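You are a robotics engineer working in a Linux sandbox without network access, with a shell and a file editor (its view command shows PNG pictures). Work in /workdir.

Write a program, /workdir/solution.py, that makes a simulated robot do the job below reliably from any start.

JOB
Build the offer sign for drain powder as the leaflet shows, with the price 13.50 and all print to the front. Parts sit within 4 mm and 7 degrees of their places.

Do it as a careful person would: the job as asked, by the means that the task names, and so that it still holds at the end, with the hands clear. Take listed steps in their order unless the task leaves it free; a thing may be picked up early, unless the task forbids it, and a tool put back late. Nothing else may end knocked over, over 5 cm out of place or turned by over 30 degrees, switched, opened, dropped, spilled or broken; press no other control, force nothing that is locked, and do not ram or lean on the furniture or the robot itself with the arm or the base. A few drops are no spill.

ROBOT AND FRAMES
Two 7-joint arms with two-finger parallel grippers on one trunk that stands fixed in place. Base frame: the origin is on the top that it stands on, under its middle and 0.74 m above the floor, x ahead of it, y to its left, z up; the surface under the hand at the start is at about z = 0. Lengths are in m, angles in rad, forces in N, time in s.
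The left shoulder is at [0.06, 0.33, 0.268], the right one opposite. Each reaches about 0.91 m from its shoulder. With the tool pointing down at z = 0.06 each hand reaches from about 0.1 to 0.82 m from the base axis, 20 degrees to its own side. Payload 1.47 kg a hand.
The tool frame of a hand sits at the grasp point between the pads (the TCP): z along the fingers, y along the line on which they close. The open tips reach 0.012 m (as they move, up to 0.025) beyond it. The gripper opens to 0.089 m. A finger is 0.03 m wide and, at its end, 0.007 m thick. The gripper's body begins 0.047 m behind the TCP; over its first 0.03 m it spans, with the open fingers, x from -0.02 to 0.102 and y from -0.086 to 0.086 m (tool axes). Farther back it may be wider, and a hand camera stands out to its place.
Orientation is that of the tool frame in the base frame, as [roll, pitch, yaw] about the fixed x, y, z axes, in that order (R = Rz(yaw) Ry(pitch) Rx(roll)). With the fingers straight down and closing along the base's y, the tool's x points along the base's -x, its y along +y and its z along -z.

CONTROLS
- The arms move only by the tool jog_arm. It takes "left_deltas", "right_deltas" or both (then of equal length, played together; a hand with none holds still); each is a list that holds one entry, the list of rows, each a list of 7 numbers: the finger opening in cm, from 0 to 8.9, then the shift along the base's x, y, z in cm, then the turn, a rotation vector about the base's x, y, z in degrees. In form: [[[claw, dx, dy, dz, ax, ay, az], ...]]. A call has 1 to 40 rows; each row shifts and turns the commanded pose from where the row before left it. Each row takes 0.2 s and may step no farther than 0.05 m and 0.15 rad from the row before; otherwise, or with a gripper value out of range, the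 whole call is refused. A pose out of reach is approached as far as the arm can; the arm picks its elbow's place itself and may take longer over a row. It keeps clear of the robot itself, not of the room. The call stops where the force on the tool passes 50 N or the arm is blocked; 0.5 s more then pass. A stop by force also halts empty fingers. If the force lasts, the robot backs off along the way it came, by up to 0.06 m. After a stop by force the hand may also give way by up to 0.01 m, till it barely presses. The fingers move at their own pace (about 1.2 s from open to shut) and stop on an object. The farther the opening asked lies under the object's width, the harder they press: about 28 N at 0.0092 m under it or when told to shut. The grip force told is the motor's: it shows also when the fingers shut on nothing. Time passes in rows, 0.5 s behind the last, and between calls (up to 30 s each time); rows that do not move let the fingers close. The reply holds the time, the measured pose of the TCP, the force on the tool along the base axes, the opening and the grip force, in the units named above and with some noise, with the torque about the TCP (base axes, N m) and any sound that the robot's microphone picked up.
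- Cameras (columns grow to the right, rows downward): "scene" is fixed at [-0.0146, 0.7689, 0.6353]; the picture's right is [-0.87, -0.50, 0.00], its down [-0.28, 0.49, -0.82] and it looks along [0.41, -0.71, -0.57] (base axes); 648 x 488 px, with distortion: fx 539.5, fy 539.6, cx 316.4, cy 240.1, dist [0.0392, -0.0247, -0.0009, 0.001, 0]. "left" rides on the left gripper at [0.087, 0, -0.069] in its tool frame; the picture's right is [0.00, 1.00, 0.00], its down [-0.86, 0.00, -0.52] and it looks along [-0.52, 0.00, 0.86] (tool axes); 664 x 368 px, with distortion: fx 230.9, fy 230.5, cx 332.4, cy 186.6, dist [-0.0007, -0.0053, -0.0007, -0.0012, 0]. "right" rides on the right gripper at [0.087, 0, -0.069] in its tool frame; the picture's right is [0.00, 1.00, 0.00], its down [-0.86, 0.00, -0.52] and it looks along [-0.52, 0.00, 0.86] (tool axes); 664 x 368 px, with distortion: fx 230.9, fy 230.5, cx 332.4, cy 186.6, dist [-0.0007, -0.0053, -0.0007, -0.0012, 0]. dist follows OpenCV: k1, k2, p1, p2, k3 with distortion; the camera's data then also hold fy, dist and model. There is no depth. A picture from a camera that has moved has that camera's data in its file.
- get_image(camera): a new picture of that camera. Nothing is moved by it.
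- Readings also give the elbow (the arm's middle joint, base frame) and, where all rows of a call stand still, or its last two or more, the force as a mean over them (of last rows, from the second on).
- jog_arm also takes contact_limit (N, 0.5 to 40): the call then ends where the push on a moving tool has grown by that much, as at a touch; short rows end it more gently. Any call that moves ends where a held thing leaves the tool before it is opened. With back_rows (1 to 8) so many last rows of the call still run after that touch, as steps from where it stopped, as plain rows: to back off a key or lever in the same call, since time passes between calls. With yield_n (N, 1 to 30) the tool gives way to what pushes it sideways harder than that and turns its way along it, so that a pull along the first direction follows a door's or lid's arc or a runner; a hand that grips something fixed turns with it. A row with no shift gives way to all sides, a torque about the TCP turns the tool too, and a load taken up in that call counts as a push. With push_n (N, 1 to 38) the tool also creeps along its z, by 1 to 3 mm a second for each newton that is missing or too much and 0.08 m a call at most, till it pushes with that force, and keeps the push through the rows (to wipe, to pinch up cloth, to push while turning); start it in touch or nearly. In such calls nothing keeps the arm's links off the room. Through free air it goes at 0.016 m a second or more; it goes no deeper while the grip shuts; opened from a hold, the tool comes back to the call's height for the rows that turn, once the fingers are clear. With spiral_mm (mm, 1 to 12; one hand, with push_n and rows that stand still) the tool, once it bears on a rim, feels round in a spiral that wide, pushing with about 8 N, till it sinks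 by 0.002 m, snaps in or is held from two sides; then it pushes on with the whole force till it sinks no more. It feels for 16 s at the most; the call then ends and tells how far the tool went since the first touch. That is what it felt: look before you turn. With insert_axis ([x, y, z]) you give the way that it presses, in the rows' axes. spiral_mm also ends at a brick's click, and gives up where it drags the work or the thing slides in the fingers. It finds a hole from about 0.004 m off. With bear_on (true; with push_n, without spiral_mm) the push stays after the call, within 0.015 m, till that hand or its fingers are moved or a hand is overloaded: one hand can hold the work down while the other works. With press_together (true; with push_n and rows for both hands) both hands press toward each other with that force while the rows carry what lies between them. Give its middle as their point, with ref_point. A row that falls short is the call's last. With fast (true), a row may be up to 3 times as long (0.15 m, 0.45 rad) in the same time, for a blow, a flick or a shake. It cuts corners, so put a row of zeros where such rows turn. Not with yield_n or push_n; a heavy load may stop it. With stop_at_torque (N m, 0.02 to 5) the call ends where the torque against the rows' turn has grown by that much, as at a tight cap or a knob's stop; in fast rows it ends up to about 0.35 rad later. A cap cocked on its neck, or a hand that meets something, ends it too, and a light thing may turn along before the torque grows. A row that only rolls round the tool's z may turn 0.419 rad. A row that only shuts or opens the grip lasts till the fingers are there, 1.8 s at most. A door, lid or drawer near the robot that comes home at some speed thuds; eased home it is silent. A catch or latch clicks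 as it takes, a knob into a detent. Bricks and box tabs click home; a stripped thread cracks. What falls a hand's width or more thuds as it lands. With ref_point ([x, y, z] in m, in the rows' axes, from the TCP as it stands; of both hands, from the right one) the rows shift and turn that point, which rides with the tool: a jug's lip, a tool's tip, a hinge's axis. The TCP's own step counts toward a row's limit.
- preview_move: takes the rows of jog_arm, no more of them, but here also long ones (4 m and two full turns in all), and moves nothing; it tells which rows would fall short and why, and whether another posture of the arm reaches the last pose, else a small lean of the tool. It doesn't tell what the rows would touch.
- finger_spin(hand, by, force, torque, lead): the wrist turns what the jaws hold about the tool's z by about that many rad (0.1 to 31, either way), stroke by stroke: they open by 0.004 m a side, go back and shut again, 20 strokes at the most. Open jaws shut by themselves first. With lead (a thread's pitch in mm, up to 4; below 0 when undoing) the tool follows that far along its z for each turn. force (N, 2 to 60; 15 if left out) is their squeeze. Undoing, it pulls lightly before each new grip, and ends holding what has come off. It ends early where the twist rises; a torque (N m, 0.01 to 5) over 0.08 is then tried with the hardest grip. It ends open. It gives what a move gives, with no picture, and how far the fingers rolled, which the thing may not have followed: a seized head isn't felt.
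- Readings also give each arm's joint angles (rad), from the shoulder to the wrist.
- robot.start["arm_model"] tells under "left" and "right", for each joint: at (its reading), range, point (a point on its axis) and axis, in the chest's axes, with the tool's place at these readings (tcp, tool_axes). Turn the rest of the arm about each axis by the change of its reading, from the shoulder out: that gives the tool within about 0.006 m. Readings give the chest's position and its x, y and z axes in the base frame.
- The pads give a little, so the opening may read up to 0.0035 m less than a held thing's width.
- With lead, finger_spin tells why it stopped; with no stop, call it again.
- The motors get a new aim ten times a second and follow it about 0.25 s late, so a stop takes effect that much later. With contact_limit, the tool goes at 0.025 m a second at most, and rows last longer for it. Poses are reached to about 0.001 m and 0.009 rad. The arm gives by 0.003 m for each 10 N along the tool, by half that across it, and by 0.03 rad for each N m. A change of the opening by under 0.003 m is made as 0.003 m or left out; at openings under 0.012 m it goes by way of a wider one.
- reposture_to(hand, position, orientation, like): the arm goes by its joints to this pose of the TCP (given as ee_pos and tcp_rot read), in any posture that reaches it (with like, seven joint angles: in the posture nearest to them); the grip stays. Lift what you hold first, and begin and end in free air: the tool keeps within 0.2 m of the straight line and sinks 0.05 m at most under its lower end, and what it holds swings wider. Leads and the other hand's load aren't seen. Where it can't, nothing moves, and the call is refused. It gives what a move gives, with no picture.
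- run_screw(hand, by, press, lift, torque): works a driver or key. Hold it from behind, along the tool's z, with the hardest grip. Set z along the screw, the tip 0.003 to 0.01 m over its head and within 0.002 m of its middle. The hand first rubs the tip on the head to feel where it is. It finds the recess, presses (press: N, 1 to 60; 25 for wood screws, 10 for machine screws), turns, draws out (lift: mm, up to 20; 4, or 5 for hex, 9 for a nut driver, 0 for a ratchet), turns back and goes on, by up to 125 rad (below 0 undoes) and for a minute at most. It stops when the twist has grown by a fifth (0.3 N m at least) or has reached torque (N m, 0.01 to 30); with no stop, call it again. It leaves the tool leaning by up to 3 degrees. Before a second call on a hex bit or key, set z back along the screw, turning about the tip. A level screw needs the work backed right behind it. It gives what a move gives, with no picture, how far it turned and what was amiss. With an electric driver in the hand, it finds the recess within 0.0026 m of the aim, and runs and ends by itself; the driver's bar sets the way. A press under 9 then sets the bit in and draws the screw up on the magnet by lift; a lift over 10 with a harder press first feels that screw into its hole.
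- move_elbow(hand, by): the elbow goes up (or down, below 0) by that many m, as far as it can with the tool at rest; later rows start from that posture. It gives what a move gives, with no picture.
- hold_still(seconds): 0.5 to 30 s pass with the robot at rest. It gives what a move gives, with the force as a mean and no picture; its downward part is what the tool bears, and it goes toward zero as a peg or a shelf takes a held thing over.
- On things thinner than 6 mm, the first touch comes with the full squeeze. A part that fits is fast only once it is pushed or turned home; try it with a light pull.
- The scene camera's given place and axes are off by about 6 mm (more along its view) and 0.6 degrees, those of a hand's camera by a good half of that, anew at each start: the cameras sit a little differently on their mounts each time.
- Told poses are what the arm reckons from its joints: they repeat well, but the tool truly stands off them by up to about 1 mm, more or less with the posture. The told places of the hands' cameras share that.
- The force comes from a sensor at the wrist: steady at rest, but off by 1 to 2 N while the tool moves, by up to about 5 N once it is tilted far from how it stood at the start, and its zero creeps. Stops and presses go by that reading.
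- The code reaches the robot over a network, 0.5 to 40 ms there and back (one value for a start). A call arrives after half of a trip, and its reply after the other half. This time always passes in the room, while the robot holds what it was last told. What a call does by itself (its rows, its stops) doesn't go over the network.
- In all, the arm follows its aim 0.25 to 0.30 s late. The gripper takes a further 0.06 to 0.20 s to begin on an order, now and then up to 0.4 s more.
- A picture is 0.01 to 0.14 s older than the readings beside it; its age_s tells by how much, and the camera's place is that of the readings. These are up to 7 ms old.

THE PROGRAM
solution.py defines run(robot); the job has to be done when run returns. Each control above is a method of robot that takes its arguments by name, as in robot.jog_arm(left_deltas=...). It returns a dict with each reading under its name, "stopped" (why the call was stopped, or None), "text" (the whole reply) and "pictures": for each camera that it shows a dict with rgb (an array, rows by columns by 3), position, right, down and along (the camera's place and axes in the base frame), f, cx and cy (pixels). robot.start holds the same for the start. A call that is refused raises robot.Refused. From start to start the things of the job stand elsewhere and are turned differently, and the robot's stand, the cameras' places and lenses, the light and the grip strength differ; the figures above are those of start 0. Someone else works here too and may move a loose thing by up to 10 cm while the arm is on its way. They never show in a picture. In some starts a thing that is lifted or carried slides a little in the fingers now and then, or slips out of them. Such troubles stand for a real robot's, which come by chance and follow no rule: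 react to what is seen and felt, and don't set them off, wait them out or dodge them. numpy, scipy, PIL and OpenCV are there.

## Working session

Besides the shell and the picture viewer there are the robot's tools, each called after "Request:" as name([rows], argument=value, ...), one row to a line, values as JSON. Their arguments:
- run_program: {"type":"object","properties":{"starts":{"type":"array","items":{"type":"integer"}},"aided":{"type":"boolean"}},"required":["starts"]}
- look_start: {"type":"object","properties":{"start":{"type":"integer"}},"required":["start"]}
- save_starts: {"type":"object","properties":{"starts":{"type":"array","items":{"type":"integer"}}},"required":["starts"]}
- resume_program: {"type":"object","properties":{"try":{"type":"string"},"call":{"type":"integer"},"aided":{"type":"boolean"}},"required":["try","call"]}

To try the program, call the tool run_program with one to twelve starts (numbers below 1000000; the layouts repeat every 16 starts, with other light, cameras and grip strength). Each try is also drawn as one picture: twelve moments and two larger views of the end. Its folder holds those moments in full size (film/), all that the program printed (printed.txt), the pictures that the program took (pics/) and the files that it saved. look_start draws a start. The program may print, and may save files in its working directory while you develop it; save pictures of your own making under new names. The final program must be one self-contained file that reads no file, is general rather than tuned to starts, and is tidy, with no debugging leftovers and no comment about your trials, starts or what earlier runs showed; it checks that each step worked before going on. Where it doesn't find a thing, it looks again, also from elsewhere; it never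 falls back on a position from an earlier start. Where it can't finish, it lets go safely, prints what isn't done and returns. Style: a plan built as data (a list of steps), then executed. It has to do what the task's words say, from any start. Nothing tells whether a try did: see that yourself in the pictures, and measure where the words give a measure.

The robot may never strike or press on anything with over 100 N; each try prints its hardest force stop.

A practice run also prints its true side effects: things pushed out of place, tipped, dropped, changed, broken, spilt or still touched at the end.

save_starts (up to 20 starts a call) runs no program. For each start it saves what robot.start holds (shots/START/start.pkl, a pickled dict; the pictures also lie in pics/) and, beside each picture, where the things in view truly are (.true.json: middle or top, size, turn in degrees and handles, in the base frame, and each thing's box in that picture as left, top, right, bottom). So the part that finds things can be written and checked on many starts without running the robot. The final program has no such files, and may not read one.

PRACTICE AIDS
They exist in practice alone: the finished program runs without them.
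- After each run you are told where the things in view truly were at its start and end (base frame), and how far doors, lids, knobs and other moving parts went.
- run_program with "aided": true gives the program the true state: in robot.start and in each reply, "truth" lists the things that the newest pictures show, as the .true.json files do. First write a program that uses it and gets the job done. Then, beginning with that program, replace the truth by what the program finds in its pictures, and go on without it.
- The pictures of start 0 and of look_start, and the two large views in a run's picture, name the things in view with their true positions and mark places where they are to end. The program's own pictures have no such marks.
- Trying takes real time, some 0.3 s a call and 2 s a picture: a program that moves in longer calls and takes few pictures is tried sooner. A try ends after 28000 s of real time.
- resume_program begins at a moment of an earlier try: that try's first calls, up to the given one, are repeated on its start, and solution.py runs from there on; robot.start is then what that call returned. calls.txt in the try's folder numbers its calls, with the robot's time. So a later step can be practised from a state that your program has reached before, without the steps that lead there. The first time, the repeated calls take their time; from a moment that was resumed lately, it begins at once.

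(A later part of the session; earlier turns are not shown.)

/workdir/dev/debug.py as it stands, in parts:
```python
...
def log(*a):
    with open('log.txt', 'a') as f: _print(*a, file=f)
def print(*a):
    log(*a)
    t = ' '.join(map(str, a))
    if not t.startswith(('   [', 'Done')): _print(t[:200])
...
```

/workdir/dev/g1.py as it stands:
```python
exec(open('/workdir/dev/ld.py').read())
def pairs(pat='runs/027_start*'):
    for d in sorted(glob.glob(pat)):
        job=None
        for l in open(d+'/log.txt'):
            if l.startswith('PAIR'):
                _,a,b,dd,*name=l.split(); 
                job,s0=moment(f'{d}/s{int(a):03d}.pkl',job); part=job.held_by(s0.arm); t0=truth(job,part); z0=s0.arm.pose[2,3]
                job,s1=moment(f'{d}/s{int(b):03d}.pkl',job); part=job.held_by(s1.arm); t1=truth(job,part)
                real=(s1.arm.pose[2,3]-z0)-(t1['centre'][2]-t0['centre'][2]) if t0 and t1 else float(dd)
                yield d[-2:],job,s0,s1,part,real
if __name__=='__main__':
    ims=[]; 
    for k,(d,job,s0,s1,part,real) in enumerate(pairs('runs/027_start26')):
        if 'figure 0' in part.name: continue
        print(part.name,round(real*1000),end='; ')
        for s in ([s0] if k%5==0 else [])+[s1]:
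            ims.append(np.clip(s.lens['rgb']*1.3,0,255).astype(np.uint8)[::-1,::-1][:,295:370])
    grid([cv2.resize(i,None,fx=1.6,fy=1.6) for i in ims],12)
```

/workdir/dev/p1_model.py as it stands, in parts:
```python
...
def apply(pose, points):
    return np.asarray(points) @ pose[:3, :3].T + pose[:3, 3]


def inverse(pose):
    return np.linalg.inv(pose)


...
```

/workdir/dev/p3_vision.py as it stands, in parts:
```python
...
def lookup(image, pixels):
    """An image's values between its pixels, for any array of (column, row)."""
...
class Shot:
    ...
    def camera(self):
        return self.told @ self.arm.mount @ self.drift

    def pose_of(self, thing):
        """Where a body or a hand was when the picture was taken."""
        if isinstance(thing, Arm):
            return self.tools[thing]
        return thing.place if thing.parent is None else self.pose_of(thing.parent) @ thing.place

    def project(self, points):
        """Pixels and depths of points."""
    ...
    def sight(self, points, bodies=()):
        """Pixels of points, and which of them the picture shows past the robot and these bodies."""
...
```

View /workdir/a.png

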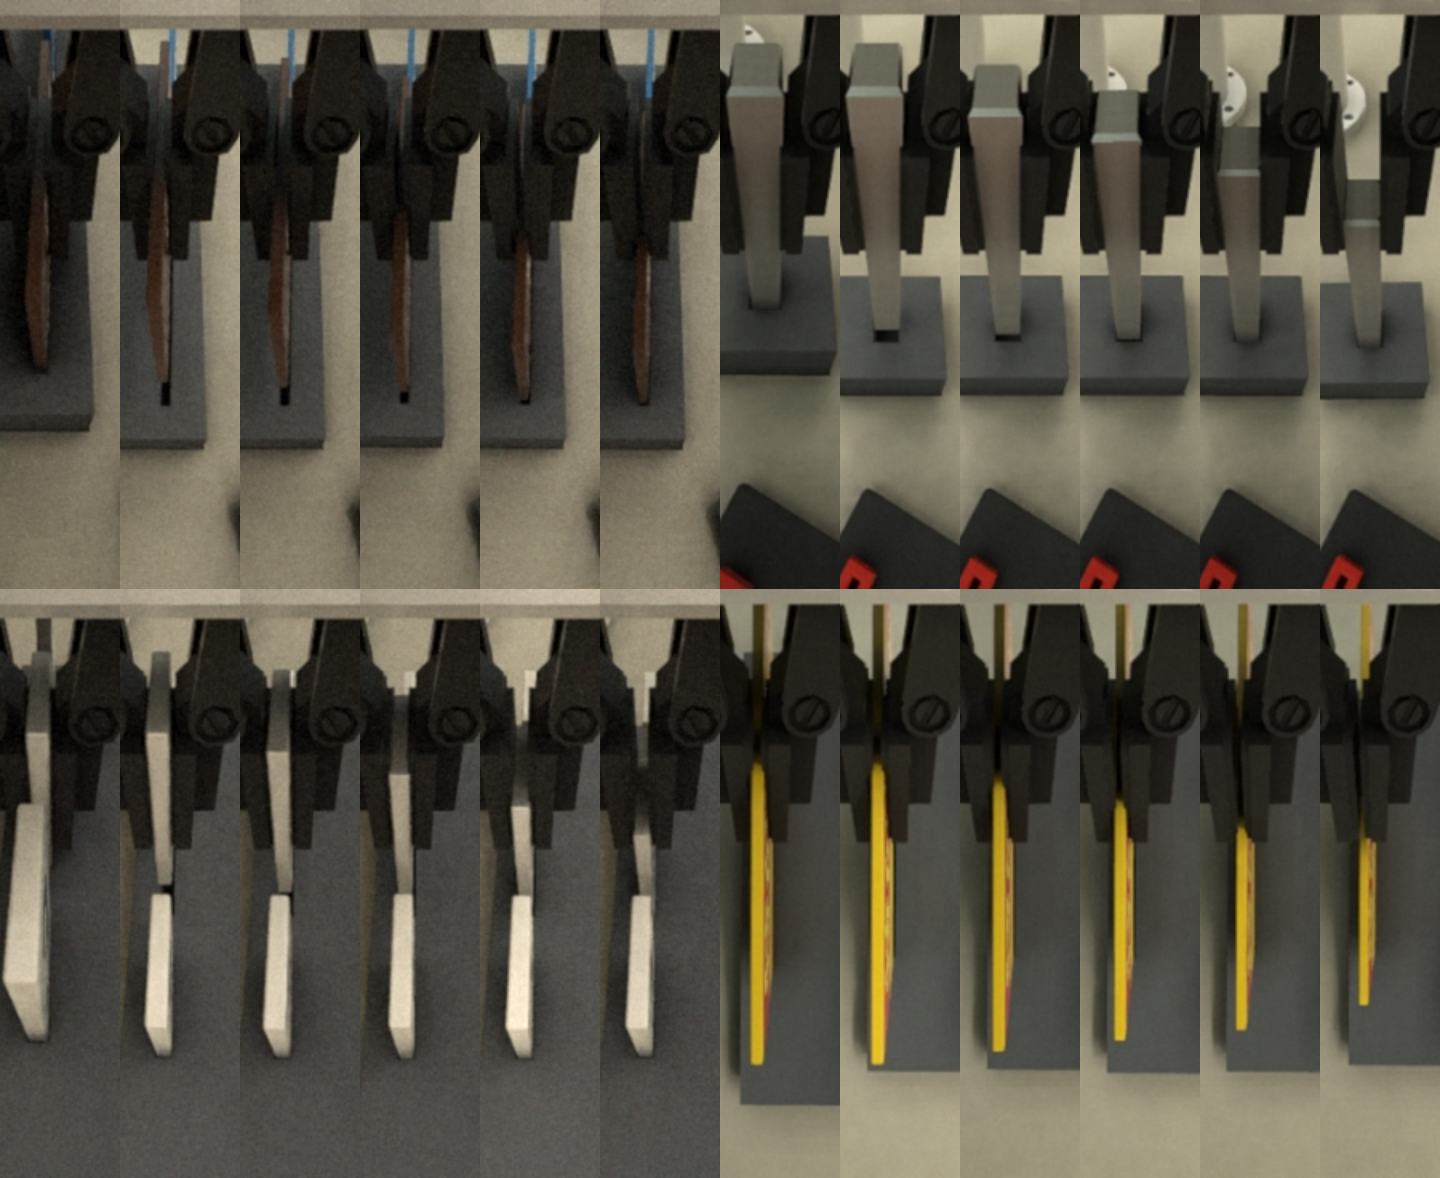

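```bash
cd /workdir && cat > dev/g2.py <<'E'
__name__='x'
exec(open('/workdir/dev/g1.py').read())
def slide_between(before, after, part):
    width, _, height = part.size
    near = np.sign(apply(inverse(after.pose_of(part)), after.camera[:3, 3])[0])
    reach = min(width / 2, 0.04)
    line = np.vstack([np.linspace((-near * width / 2, 0, height), (near * reach, 0, height), 60),
                      np.linspace((near * reach, 0, height), (near * reach, 0, height - 0.015 * (reach < 0.04)), 20)])
    slides = np.arange(-0.002, 0.05, 0.001)
    best=[]
    for aside in (-0.001, 0, 0.001):
        pixels, seen = before.sight(apply(before.pose_of(part), line + (0, aside, 0)))
        first = np.log(lookup(before.image, pixels) + 0.1)
        later = np.log(lookup(after.image, after.project(apply(after.pose_of(part), line + (0, aside, 0) - slides[:, None, None] * (0, 0, 1)))[0]) + 0.1)
        w=np.linalg.norm(np.gradient(pixels,axis=0),axis=1)*(pixels[:,1]<340)
        best.append(np.minimum(np.abs(later - first).mean(axis=2), 0.5) @ w / w.sum())
    c=np.mean(best,axis=0)
    return slides[c.argmin()], c[slides<0.009].min(), c[slides>0.015].min()
R={}
for d,job,s0,s1,part,real in pairs():
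    s,a,b=slide_between(s0,s1,part); R.setdefault((part.name,d),[]).append(f'{real*1000:3.0f}>{s*1000:3.0f} ({a:.2f} {b:.2f})')
for k in sorted(R): print(k[0][:8],k[1],*R[k])
E
python3 dev/g2.py
```

```text
drain po 14   0>  1 (0.07 0.25)   5>  3 (0.13 0.22)  12>  9 (0.14 0.17)  22> 16 (0.22 0.18)  24> 19 (0.23 0.16)
drain po 17  -0>  1 (0.07 0.23)   6>  4 (0.12 0.23)  12>  9 (0.16 0.21)  22> 16 (0.24 0.18)  24> 19 (0.26 0.21)
drain po 21  -0>  0 (0.04 0.18)   5>  1 (0.16 0.21)  12> 10 (0.19 0.22)  22> 49 (0.30 0.20)  25> 21 (0.33 0.23)
drain po 26  -1>  1 (0.07 0.25)   4>  4 (0.15 0.25)  12> 14 (0.26 0.26)  22> 18 (0.27 0.27)  26>  6 (0.29 0.30)
figure 0 14   0>  0 (0.06 0.25)   5>  5 (0.06 0.19)  11> 12 (0.27 0.21)  22> 36 (0.39 0.24)  35> 42 (0.34 0.23)
figure 0 17  -0>  0 (0.05 0.27)   4> 10 (0.09 0.13)  12> 26 (0.35 0.25)  22> 38 (0.42 0.26)  35> 35 (0.43 0.32)
figure 0 21  -0> -2 (0.11 0.19)   5> 46 (0.32 0.17)  12> 49 (0.45 0.45)  22> -2 (0.42 0.46)  36> 49 (0.43 0.38)
figure 0 26  -1>  0 (0.05 0.26)   4>  5 (0.06 0.20)  15> 14 (0.32 0.20)  22> 37 (0.46 0.24)  35> 44 (0.44 0.24)
figure 1 14   0>  1 (0.02 0.22)   5> 13 (0.09 0.07)  12> 29 (0.32 0.18)  22> 45 (0.39 0.22)  35> 49 (0.40 0.32)
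figure 1 17  -0>  1 (0.06 0.23)   4> 12 (0.08 0.09)  12> 28 (0.33 0.26)  22> 44 (0.39 0.27)  36> 38 (0.41 0.32)
figure 1 21   0>  8 (0.14 0.23)   5> 15 (0.32 0.22)  12> 31 (0.43 0.29)  22> 49 (0.46 0.34)  35> 13 (0.42 0.42)
figure 1 26   0>  0 (0.11 0.26)   4>  5 (0.13 0.22)  12> 14 (0.30 0.22)  22> 30 (0.46 0.27)  35> 35 (0.42 0.28)
offer ca 14   1>  1 (0.08 0.21)   5>  4 (0.05 0.19)  13> 14 (0.22 0.16)  22> 23 (0.40 0.28)  41> 40 (0.44 0.31)
offer ca 17   1>  0 (0.08 0.31)   6>  3 (0.13 0.26)  12> 13 (0.23 0.22)  23> 33 (0.35 0.23)  41> 40 (0.39 0.28)
offer ca 21   0>  1 (0.06 0.16)   6> 12 (0.14 0.13)  12> 34 (0.24 0.13)  23> 49 (0.31 0.24)  41> 49 (0.38 0.30)
offer ca 26   1>  0 (0.07 0.24)   6>  1 (0.14 0.21)  12>  7 (0.20 0.24)  22> 31 (0.33 0.29)  41> 26 (0.38 0.33)
post 14  -0>  0 (0.04 0.12)   5>  4 (0.07 0.14)  12> 11 (0.09 0.11)  22> 16 (0.16 0.09)  42> 35 (0.20 0.10)
post 17   0>  0 (0.04 0.11)   6>  6 (0.04 0.11)  12> 11 (0.09 0.09)  23> 18 (0.19 0.10)  42> 35 (0.22 0.10)
post 21  -0>  1 (0.01 0.06)   5>  8 (0.01 0.02)  13> 11 (0.07 0.05)  22> 19 (0.18 0.06)  42> 49 (0.09 0.05)
post 26  -0>  0 (0.06 0.12)   5>  6 (0.04 0.14)  12> 11 (0.15 0.13)  22> 49 (0.24 0.18)  42> 49 (0.34 0.18)
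```

```bash
cd /workdir && cat dev/p1_model.py && cat dev/p2_arm.py
```

```text
"""Builds the offer sign for drain powder, priced 13.50, in the order of the leaflet.

Things are found with the hand cameras by fitting box models to colours and edges. A thing's
frame has its origin under its middle, x to the right as its print is read, y to its back and
z up. Poses are 4 x 4 matrices, lengths are in m and angles in rad unless a name says degrees.
"""
import itertools
from typing import NamedTuple

import cv2
import numpy as np
from scipy.optimize import linear_sum_assignment
from scipy.spatial.transform import Rotation


class Trouble(Exception):
    """A step did not work out."""


class NoWay(Trouble):
    """An arm does not reach a pose."""


# ---------------------------------------------------------------- geometry

def frame(position=(0, 0, 0), turn=(0, 0, 0)):
    pose = np.eye(4)
    pose[:3, :3] = cv2.Rodrigues(np.array(turn, float))[0]
    pose[:3, 3] = position
    return pose


def apply(pose, points):
    return np.asarray(points) @ pose[:3, :3].T + pose[:3, 3]


def inverse(pose):
    return np.linalg.inv(pose)


def raised(pose, height):
    return frame((0, 0, height)) @ pose


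def at_height(pose, height):
    return raised(pose, height - pose[2, 3])


def heading(pose):
    return np.arctan2(pose[1, 0], pose[0, 0])


def levelled(pose):
    """The pose set upright on the table."""
    return frame((*pose[:2, 3], 0), (0, 0, heading(pose)))


def turn_between(start, goal):
    """The rotation vector, in base axes, that takes one pose's axes to the other's."""
    return Rotation.from_matrix(goal[:3, :3] @ start[:3, :3].T).as_rotvec()


def twist(pose):
    """A pose as six numbers: its shift and its rotation vector."""
    return np.r_[pose[:3, 3], turn_between(np.eye(4), pose)]


DOWN = np.diag([-1.0, 1.0, -1.0, 1.0])
HALF_TURN = frame(turn=(0, 0, np.pi))


def hand_down(x, y, z, yaw):
    """Fingers down, with the hand's camera looking along the heading yaw."""
    return frame((x, y, z), (0, 0, yaw)) @ DOWN


class Box(NamedTuple):
    x: float
    y: float
    width: float
    depth: float
    bottom: float
    top: float
    colour: str = "dark"

    def block(self, pose):
        """The box in the room, as the pose of its middle and its half sizes."""
        middle = frame((self.x, self.y, (self.bottom + self.top) / 2))
        return pose @ middle, np.array([self.width, self.depth, self.top - self.bottom]) / 2


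def beam(start, end, half_width):
    """A square block from one point to another."""
    start, end = np.asarray(start, float), np.asarray(end, float)
    along = end - start
    turn = Rotation.align_vectors([along], [[0, 0, 1]])[0].as_rotvec()
    half = np.array([half_width, half_width, np.linalg.norm(along) / 2])
    return frame((start + end) / 2, turn), half


def edge_points(blocks, spacing=0.008):
    """Points along all edges of blocks."""
    points = []
    for pose, half in blocks:
        for axis in range(3):
            along = np.linspace(-1, 1, int(2 * half[axis] / spacing) + 2)
            sides = np.repeat([(-1.0, -1.0), (-1, 1), (1, -1), (1, 1)], len(along), axis=0)
            points.append(apply(pose, np.insert(sides, axis, np.tile(along, 4), axis=1) * half))
    return np.vstack(points)


def in_blocks(points, blocks):
    """Points in the axes of every block, and the blocks' half sizes, by axis, block and point."""
    poses, halves = (np.array(each, np.float32) for each in zip(*blocks))
    turns = poses[:, :3, :3].transpose(2, 0, 1)
    local = turns @ np.float32(points).T - (turns * poses[:, :3, 3]).sum(axis=2, keepdims=True)
    return local, halves.T[..., None]


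def distances(points, blocks):
    """How far each point is from the nearest block; below 0 inside one."""
    local, halves = in_blocks(points, blocks)
    outside = np.abs(local) - halves
    return (np.linalg.norm(np.maximum(outside, 0), axis=0) + np.minimum(outside.max(axis=0), 0)).min(axis=0)


def gap_between(blocks, others, spacing=0.008):
    return min(distances(edge_points(blocks, spacing), others).min(),
               distances(edge_points(others, spacing), blocks).min())


def hidden(eye, points, blocks):
    """Which points have a block between them and the eye."""
    local, halves = in_blocks(np.vstack([eye, points]), blocks)
    start, ray = local[..., :1], local[..., 1:] - local[..., :1]
    ray[ray == 0] = 1e-9
    low, high = (1e-4 - halves - start) / ray, (halves - 1e-4 - start) / ray
    enter, leave = np.minimum(low, high).max(axis=0), np.maximum(low, high).min(axis=0)
    return ((enter < leave) & (leave > 0) & (enter < 1)).any(axis=0)


# ---------------------------------------------------------------- the kit

class Body:
    """A rigid thing of boxes, with slots in their tops. It may ride on a parent."""

    def __init__(self, name, boxes, slots=(), parent=None, place=None):
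        self.name, self.boxes, self.slots = name, boxes, slots
        self.parent, self.place = parent, place
        self.edges = self._edges()

    def _edges(self):
        """Rows of: start, end and the normals of the two faces that meet there."""
        rows = []
        axes = np.eye(3)
        for box in [*self.boxes, *self.slots]:
            pose, half = box.block(np.eye(4))
            for along, (a, b) in enumerate([(1, 2), (0, 2), (0, 1)]):
                for side_a, side_b in itertools.product((-1, 1), repeat=2):
                    normals = [side_a * axes[a], side_b * axes[b]]
                    middle = pose[:3, 3] + (normals[0] + normals[1]) * half
                    if box in self.slots:
                        if along == 2 or side_b < 0:
                            continue
                        normals = [axes[2], axes[2]]
                    reach = axes[along] * half
                    rows.append([middle - reach, middle + reach, *normals])
        return np.array(rows)

    @property
    def located(self):
        return self.place is not None and (not isinstance(self.parent, Body) or self.parent.located)

    @property
    def pose(self):
        return self.place if self.parent is None else self.parent.pose @ self.place

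    @property
    def root(self):
        return self.parent.root if isinstance(self.parent, Body) else self

    @property
    def size(self):
        return np.array([self.boxes[0].width, self.boxes[0].depth, self.boxes[0].top])

    def put(self, pose, parent=None):
        self.parent = parent
        self.place = pose if parent is None else inverse(parent.pose) @ pose

    def rides_on(self, other):
        return self is other or (isinstance(self.parent, Body) and self.parent.rides_on(other))

    def blocks(self, pose=None):
        pose = self.pose if pose is None else pose
        return [box.block(pose) for box in self.boxes]


def slab(width, depth, height, colour="dark"):
    return [Box(0, 0, width, depth, 0, height, colour)]


TILE_SLOTS = (-0.0627, -0.024, 0.024, 0.0627)
TILE_ROW, CARD_ROW = -0.0093, 0.0098
RACK = [(x * 0.054, -0.035) for x in (-1.5, -0.5, 0.5, 1.5)] + [(x * 0.054, 0.035) for x in (-1, 0, 1)]
SHEET, SHEET_LEAN = Box(0, 0, 0.42, 0.004, 0, 0.297), frame(turn=(np.radians(-28), 0, 0))
LEAFLET_TOP = 0.265


def make_kit():
    """All bodies by name, with the parts in their holders and nothing located yet."""
    base = Body("base",
                [Box(0, 0, 0.1587, 0.1088, 0.005, 0.0125), Box(0, 0.012, 0.032, 0.024, 0.0145, 0.042, "red"),
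                 Box(0, -0.04, 0.11, 0.012, 0.0145, 0.0245, "red")],
                [Box(0, 0.012, 0.0206, 0.0127, 0.014, 0.042), Box(0, -0.04, 0.1005, 0.0036, 0.014, 0.0245)])
    head = Body("head", slab(0.172, 0.034, 0.04, "red"),
                [Box(0, CARD_ROW, 0.1604, 0.0036, 0.024, 0.04)]
                + [Box(x, TILE_ROW, 0.0345, 0.0055, 0.026, 0.04) for x in TILE_SLOTS])
    cards = Body("card holder", slab(0.245, 0.1, 0.022))
    figures = Body("figure holder", slab(0.215, 0.1, 0.018))
    stand = Body("post holder", slab(0.06, 0.06, 0.03))
    parts = [Body("post", slab(0.02, 0.012, 0.12, "metal"), (), stand, frame((0, 0, 0.006))),
             Body("offer card", slab(0.16, 0.003, 0.125, "yellow"), (), cards, frame((0.03, 0.035, 0.004)))]
    parts += [Body(f"product card {k}", slab(0.1, 0.003, 0.052, "printed"), (), cards, frame((x, -0.035, 0.01)))
              for k, x in enumerate((-0.06, 0.06))]
    parts += [Body(f"tile {k}", slab(0.034, 0.005, 0.066, "white"), (), figures, frame((x, y, 0.005)))
              for k, (x, y) in enumerate(RACK)]
    return {body.name: body for body in [base, head, cards, figures, stand, *parts]}


# ---------------------------------------------------------------- the arms

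OPEN, PAD_MIDDLE = 0.089, 0.006
TRUNK = [Box(-0.018, 0, 0.186, 0.06, 0.075, 0.115).block(np.eye(4)),
         Box(0, 0, 0.086, 0.086, 0, 0.075).block(np.eye(4)),
         beam((0.005, 0, 0.11), (-0.14, 0, 0.63), 0.018)]
TRUNK_POINTS = edge_points(TRUNK, 0.03)
COLUMN_ROOM = 0.07
SWING_RADIUS = 0.38
SWIVELS = np.array([0, 0.4, -0.4, 0.8, -0.8])


def finger_reach(opening):
    """How far the tips lie beyond the TCP."""
    return 0.025 - 0.013 * (opening / OPEN) ** 2.5


def hand_blocks(pose, opening):
    """Gripper body, camera and fingers."""
    boxes = [Box(-0.01, 0, 0.1, 0.11, -0.16, -0.075), Box(0.072, 0, 0.064, 0.04, -0.11, -0.047)]
    tip, side = finger_reach(opening), opening / 2
    for offset, thickness, start, end in [(0.0055, 0.011, tip - 0.06, tip), (0.0175, 0.025, -0.08, tip - 0.041),
                                          (0.025, 0.034, -0.08, tip - 0.062)]:
        boxes += [Box(0, sign * (side + offset), 0.032, thickness, start, end) for sign in (-1, 1)]
    return [box.block(pose) for box in boxes]


class Arm:
    """One arm: its readings, its kinematics and its moves."""

    def __init__(self, rig, side):
        self.rig, self.side = rig, side
        model = rig.state["arm_model"][side]
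        chest = np.array(rig.state["chest position"])
        self.rest, self.limits = np.array(model["at"]), np.array(model["range"])
        self.points, self.axes = np.array(model["point"]) + chest, np.array(model["axis"])
        self.axes /= np.linalg.norm(self.axes, axis=1, keepdims=True)
        tool_turn = Rotation.from_matrix(np.transpose(model["tool_axes"])).as_rotvec()
        self.tool = frame(np.array(model["tcp"]) + chest, tool_turn)
        self.sign = np.sign(self.points[0, 1])
        self.aim = self.pose
        self.claw = OPEN
        self.mount, self.calibrated = np.eye(4), False
        self.parking = hand_down(-0.42, self.sign * 0.46, 0.38, -self.sign * 0.3)
        self.parked = [self.column(), *self.link_blocks(self.solve(self.parking, self.seeds(self.parking))[0][0])]

    @property
    def other(self):
        return next(arm for arm in self.rig.arms.values() if arm is not self)

    def reading(self, name):
        return np.array(self.rig.state[f"{self.side}_{name}"])

    @property
    def pose(self):
        return frame(self.reading("ee_pos"), Rotation.from_euler("xyz", self.reading("tcp_rot")).as_rotvec())

    @property
    def joints(self):
        return self.reading("joint angles")

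    @property
    def width(self):
        return float(self.reading("gripper_width"))

    def chain(self, postures):
        """Tool poses, joint points and joint axes for rows of joint angles."""
        count = len(postures)
        turns = Rotation.from_rotvec((self.axes * (postures - self.rest)[..., None]).reshape(-1, 3))
        turns = turns.as_matrix().reshape(count, 7, 3, 3)
        carry = np.tile(np.eye(4), (count, 1, 1))
        points, axes = np.zeros((2, count, 7, 3))
        for joint in range(7):
            points[:, joint] = carry[:, :3, :3] @ self.points[joint] + carry[:, :3, 3]
            axes[:, joint] = carry[:, :3, :3] @ self.axes[joint]
            carry[:, :3, :3] = carry[:, :3, :3] @ turns[:, joint]
            carry[:, :3, 3] = points[:, joint] - carry[:, :3, :3] @ self.points[joint]
        return carry @ self.tool, points, axes

    def seeds(self, goal):
        """Rough postures that face a pose, one for each swivel of the elbow."""
        x, y = goal[:2, 3] - self.points[0, :2]
        bearing = np.arctan2(y, x) * np.sign(self.axes[0, 2])
        return np.array([[bearing, -0.3, swivel, 2.2, 0, 1.2, 0] for swivel in SWIVELS])

    def solve(self, goal, seeds):
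        """Postures for a pose, each keeping its seed's third joint, and which of them reach it."""
        postures = np.array(seeds, float)
        for _ in range(40):
            tools, points, axes = self.chain(postures)
            turn = Rotation.from_matrix(goal[:3, :3] @ tools[:, :3, :3].transpose(0, 2, 1)).as_rotvec()
            error = np.hstack([goal[:3, 3] - tools[:, :3, 3], 0.3 * turn])
            slope = np.concatenate([np.cross(axes, tools[:, None, :3, 3] - points), 0.3 * axes], axis=2)
            slope[:, 2] = 0
            damped = slope.transpose(0, 2, 1) @ slope + 2e-4 * np.eye(6)
            step = (slope @ np.linalg.solve(damped, error[..., None]))[..., 0]
            postures += step / np.maximum(1, np.abs(step).max(axis=1, keepdims=True) / 0.5)
            postures[:, :6] = np.clip(postures[:, :6], *self.limits[:6].T)
        postures[:, 6] = (postures[:, 6] + np.pi) % (2 * np.pi) - np.pi
        return postures, np.linalg.norm(error, axis=1) < 0.001

    def column(self):
        shoulder = self.points[0]
        return beam(shoulder * [1, 1, 0], shoulder + [0, 0, 0.06], 0.052)

    def link_blocks(self, posture=None):
        """Upper arm, forearm and wrist."""
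        points = self.chain(np.array([self.joints if posture is None else posture]))[1][0]
        return [beam(points[a], points[b], 0.045) for a, b in [(1, 3), (3, 4), (4, 6)]]

    def blocks(self):
        """The whole arm as it stands."""
        return [self.column(), *self.link_blocks(), *hand_blocks(self.pose, self.width)]

    def strain(self, posture, hand, obstacles):
        """How awkward a posture is: swivelled, near joint limits, or near the robot or things."""
        margin = np.minimum(posture - self.limits[:, 0], self.limits[:, 1] - posture)
        if margin.min() < 0.05:
            return np.inf
        upper, fore, wrist = self.link_blocks(posture)
        columns = np.array([arm.points[0, :2] for arm in (self, self.other)])
        own = min(distances(hand, [upper, *TRUNK, *self.other.parked[1:]]).min(),
                  np.linalg.norm(hand[hand[:, 2] < 0.33, None, :2] - columns, axis=2).min(initial=1) - COLUMN_ROOM,
                  distances(edge_points([wrist], 0.04), [self.column(), *TRUNK]).min(),
                  distances(TRUNK_POINTS, [upper, fore]).min())
        room = distances(obstacles, [upper, fore, wrist]).min()
        if own < 0 or room < 0.02:
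            return np.inf
        return (0.5 * abs(posture[2]) + 6 * np.maximum(0.3 - margin, 0).sum()
                + 40 * max(0.04 - own, 0) + 20 * max(0.08 - room, 0))

    def postures_for(self, goals, obstacles=()):
        """The least strained postures for a row of poses near each other, and their worst strain."""
        seeds = self.seeds(goals[0])
        obstacles = edge_points([*self.other.parked, *obstacles], 0.03)
        strains, path = np.zeros(len(seeds)), []
        for goal in goals:
            postures, reached = self.solve(goal, seeds)
            if path:
                reached &= np.abs(postures - seeds).max(axis=1) < 1.5
            strains[~reached] = np.inf
            hand = edge_points(hand_blocks(goal, 0.058), 0.02)
            for k in np.flatnonzero(np.isfinite(strains)):
                strains[k] = max(strains[k], self.strain(postures[k], hand, obstacles))
            path.append(postures)
            seeds = postures
        best = strains.argmin()
        return [postures[best] for postures in path], strains[best]

    def rows_to(self, goal, step=0.03, turn_step=0.12):
        shift, turn = goal[:3, 3] - self.aim[:3, 3], turn_between(self.aim, goal)
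        if np.linalg.norm(turn) < 0.001:
            turn = np.zeros(3)
        count = int(max(np.linalg.norm(shift) / step, np.linalg.norm(turn) / turn_step)) + 1
        return [[self.claw * 100, *(shift * 100 / count), *(np.degrees(turn) / count)]] * count

    def jog(self, rows, **options):
        """Runs rows and keeps track of the commanded pose. Returns why it stopped, if it did."""
        stopped = None
        for first in range(0, len(rows), 40):
            batch = [[float(value) for value in row] for row in rows[first:first + 40]]
            stopped = self.rig.call("jog_arm", **{f"{self.side}_deltas": [batch]}, **options)["stopped"]
            for row in np.array(batch):
                self.aim[:3, :3] = frame(turn=np.radians(row[4:]))[:3, :3] @ self.aim[:3, :3]
                self.aim[:3, 3] += row[1:4] / 100
            if stopped:
                break
        if stopped or not self.is_at(self.aim, 0.002, 0.015):
            self.aim = self.pose
        return stopped

    def is_at(self, goal, distance, angle):
        return (np.linalg.norm(goal[:3, 3] - self.pose[:3, 3]) < distance
                and np.linalg.norm(turn_between(self.pose, goal)) < angle)

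    def can_move(self, goal):
        reply = self.rig.robot.preview_move(**{f"{self.side}_deltas": [self.rows_to(goal)[:40]]})
        return "short" not in reply["text"]

    def move(self, goal, **options):
        """A straight move that has to arrive."""
        for _ in range(2):
            stopped = self.jog(self.rows_to(goal) + [[self.claw * 100] + [0] * 6], **options)
            if stopped:
                raise Trouble(f"the {self.side} hand was stopped: {stopped}")
            if self.is_at(goal, 0.002, 0.015):
                return
        raise NoWay(f"the {self.side} hand fell short")

    def feel(self, goal, force, step=0.03):
        """A straight move that ends at a touch of this force. Returns whether it touched."""
        return bool(self.jog(self.rows_to(goal, step), contact_limit=force))

    def set_claw(self, opening):
        self.claw = opening
        self.jog([[opening * 100] + [0] * 6])

    def swing(self, goal, posture):
        """A move by the joints through free air."""
        try:
            reply = self.rig.call("reposture_to", hand=self.side, position=goal[:3, 3].tolist(),
                                  orientation=Rotation.from_matrix(goal[:3, :3]).as_euler("xyz").tolist(),
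                                  like=posture.tolist())
        except self.rig.robot.Refused as refusal:
            raise NoWay(f"the {self.side} arm finds no way: {refusal}") from None
        self.aim = goal.copy() if self.is_at(goal, 0.003, 0.02) else self.pose
        if reply["stopped"]:
            raise Trouble(f"the {self.side} arm was stopped: {reply['stopped']}")
        if not self.is_at(goal, 0.025, 0.15):
            raise NoWay(f"the {self.side} arm did not arrive")

    def rise(self, height):
        """Goes straight up; where the arm can't, it does the rest by its joints."""
        goal = raised(self.aim, height - self.aim[2, 3])
        if height - self.aim[2, 3] > 0.003:
            stopped = self.jog(self.rows_to(goal))
            if stopped:
                raise Trouble(f"the {self.side} hand was stopped: {stopped}")
            if self.pose[2, 3] < height - 0.03:
                self.swing(goal, self.joints)

    def route(self, goal, height):
        """Pairs of pose and posture that lead across at a height, near the shoulder, and down to a goal."""
        goals = [goal] if goal[2, 3] > height - 0.003 else [goal, at_height(goal, height)]
        postures, strain = self.postures_for(goals)
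        if not np.isfinite(strain):
            raise NoWay(f"the {self.side} arm does not reach there")
        route, change = [], postures[-1] - self.joints
        stages = int(abs(change[0] + change[2]) / 0.9) + 1
        for stage in range(1, stages):
            posture = self.joints + change * stage / stages
            pose, shoulder = self.chain(posture[None])[0][0], self.points[0, :2]
            pose[:2, 3] = shoulder + SWING_RADIUS * (pose[:2, 3] - shoulder) / np.linalg.norm(pose[:2, 3] - shoulder)
            pose[2, 3] = max(pose[2, 3], height + 0.05)
            route.append((pose, self.solve(pose, [posture])[0][0]))
        return route + list(zip(goals[::-1], postures[::-1]))

    def sweep(self, route):
        """Poses that the tool passes on a route."""
        postures = [self.joints, *(posture for _, posture in route)]
        return self.chain(np.vstack([np.linspace(a, b, 12) for a, b in zip(postures, postures[1:])]))[0]


class Rig:
    """The robot with its newest readings."""

    def __init__(self, robot):
        self.robot, self.state = robot, dict(robot.start)
        self.arms = {side: Arm(self, side) for side in ("right", "left")}

    def call(self, control, **arguments):
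        reply = getattr(self.robot, control)(**arguments)
        self.state.update(reply)
        return reply
```

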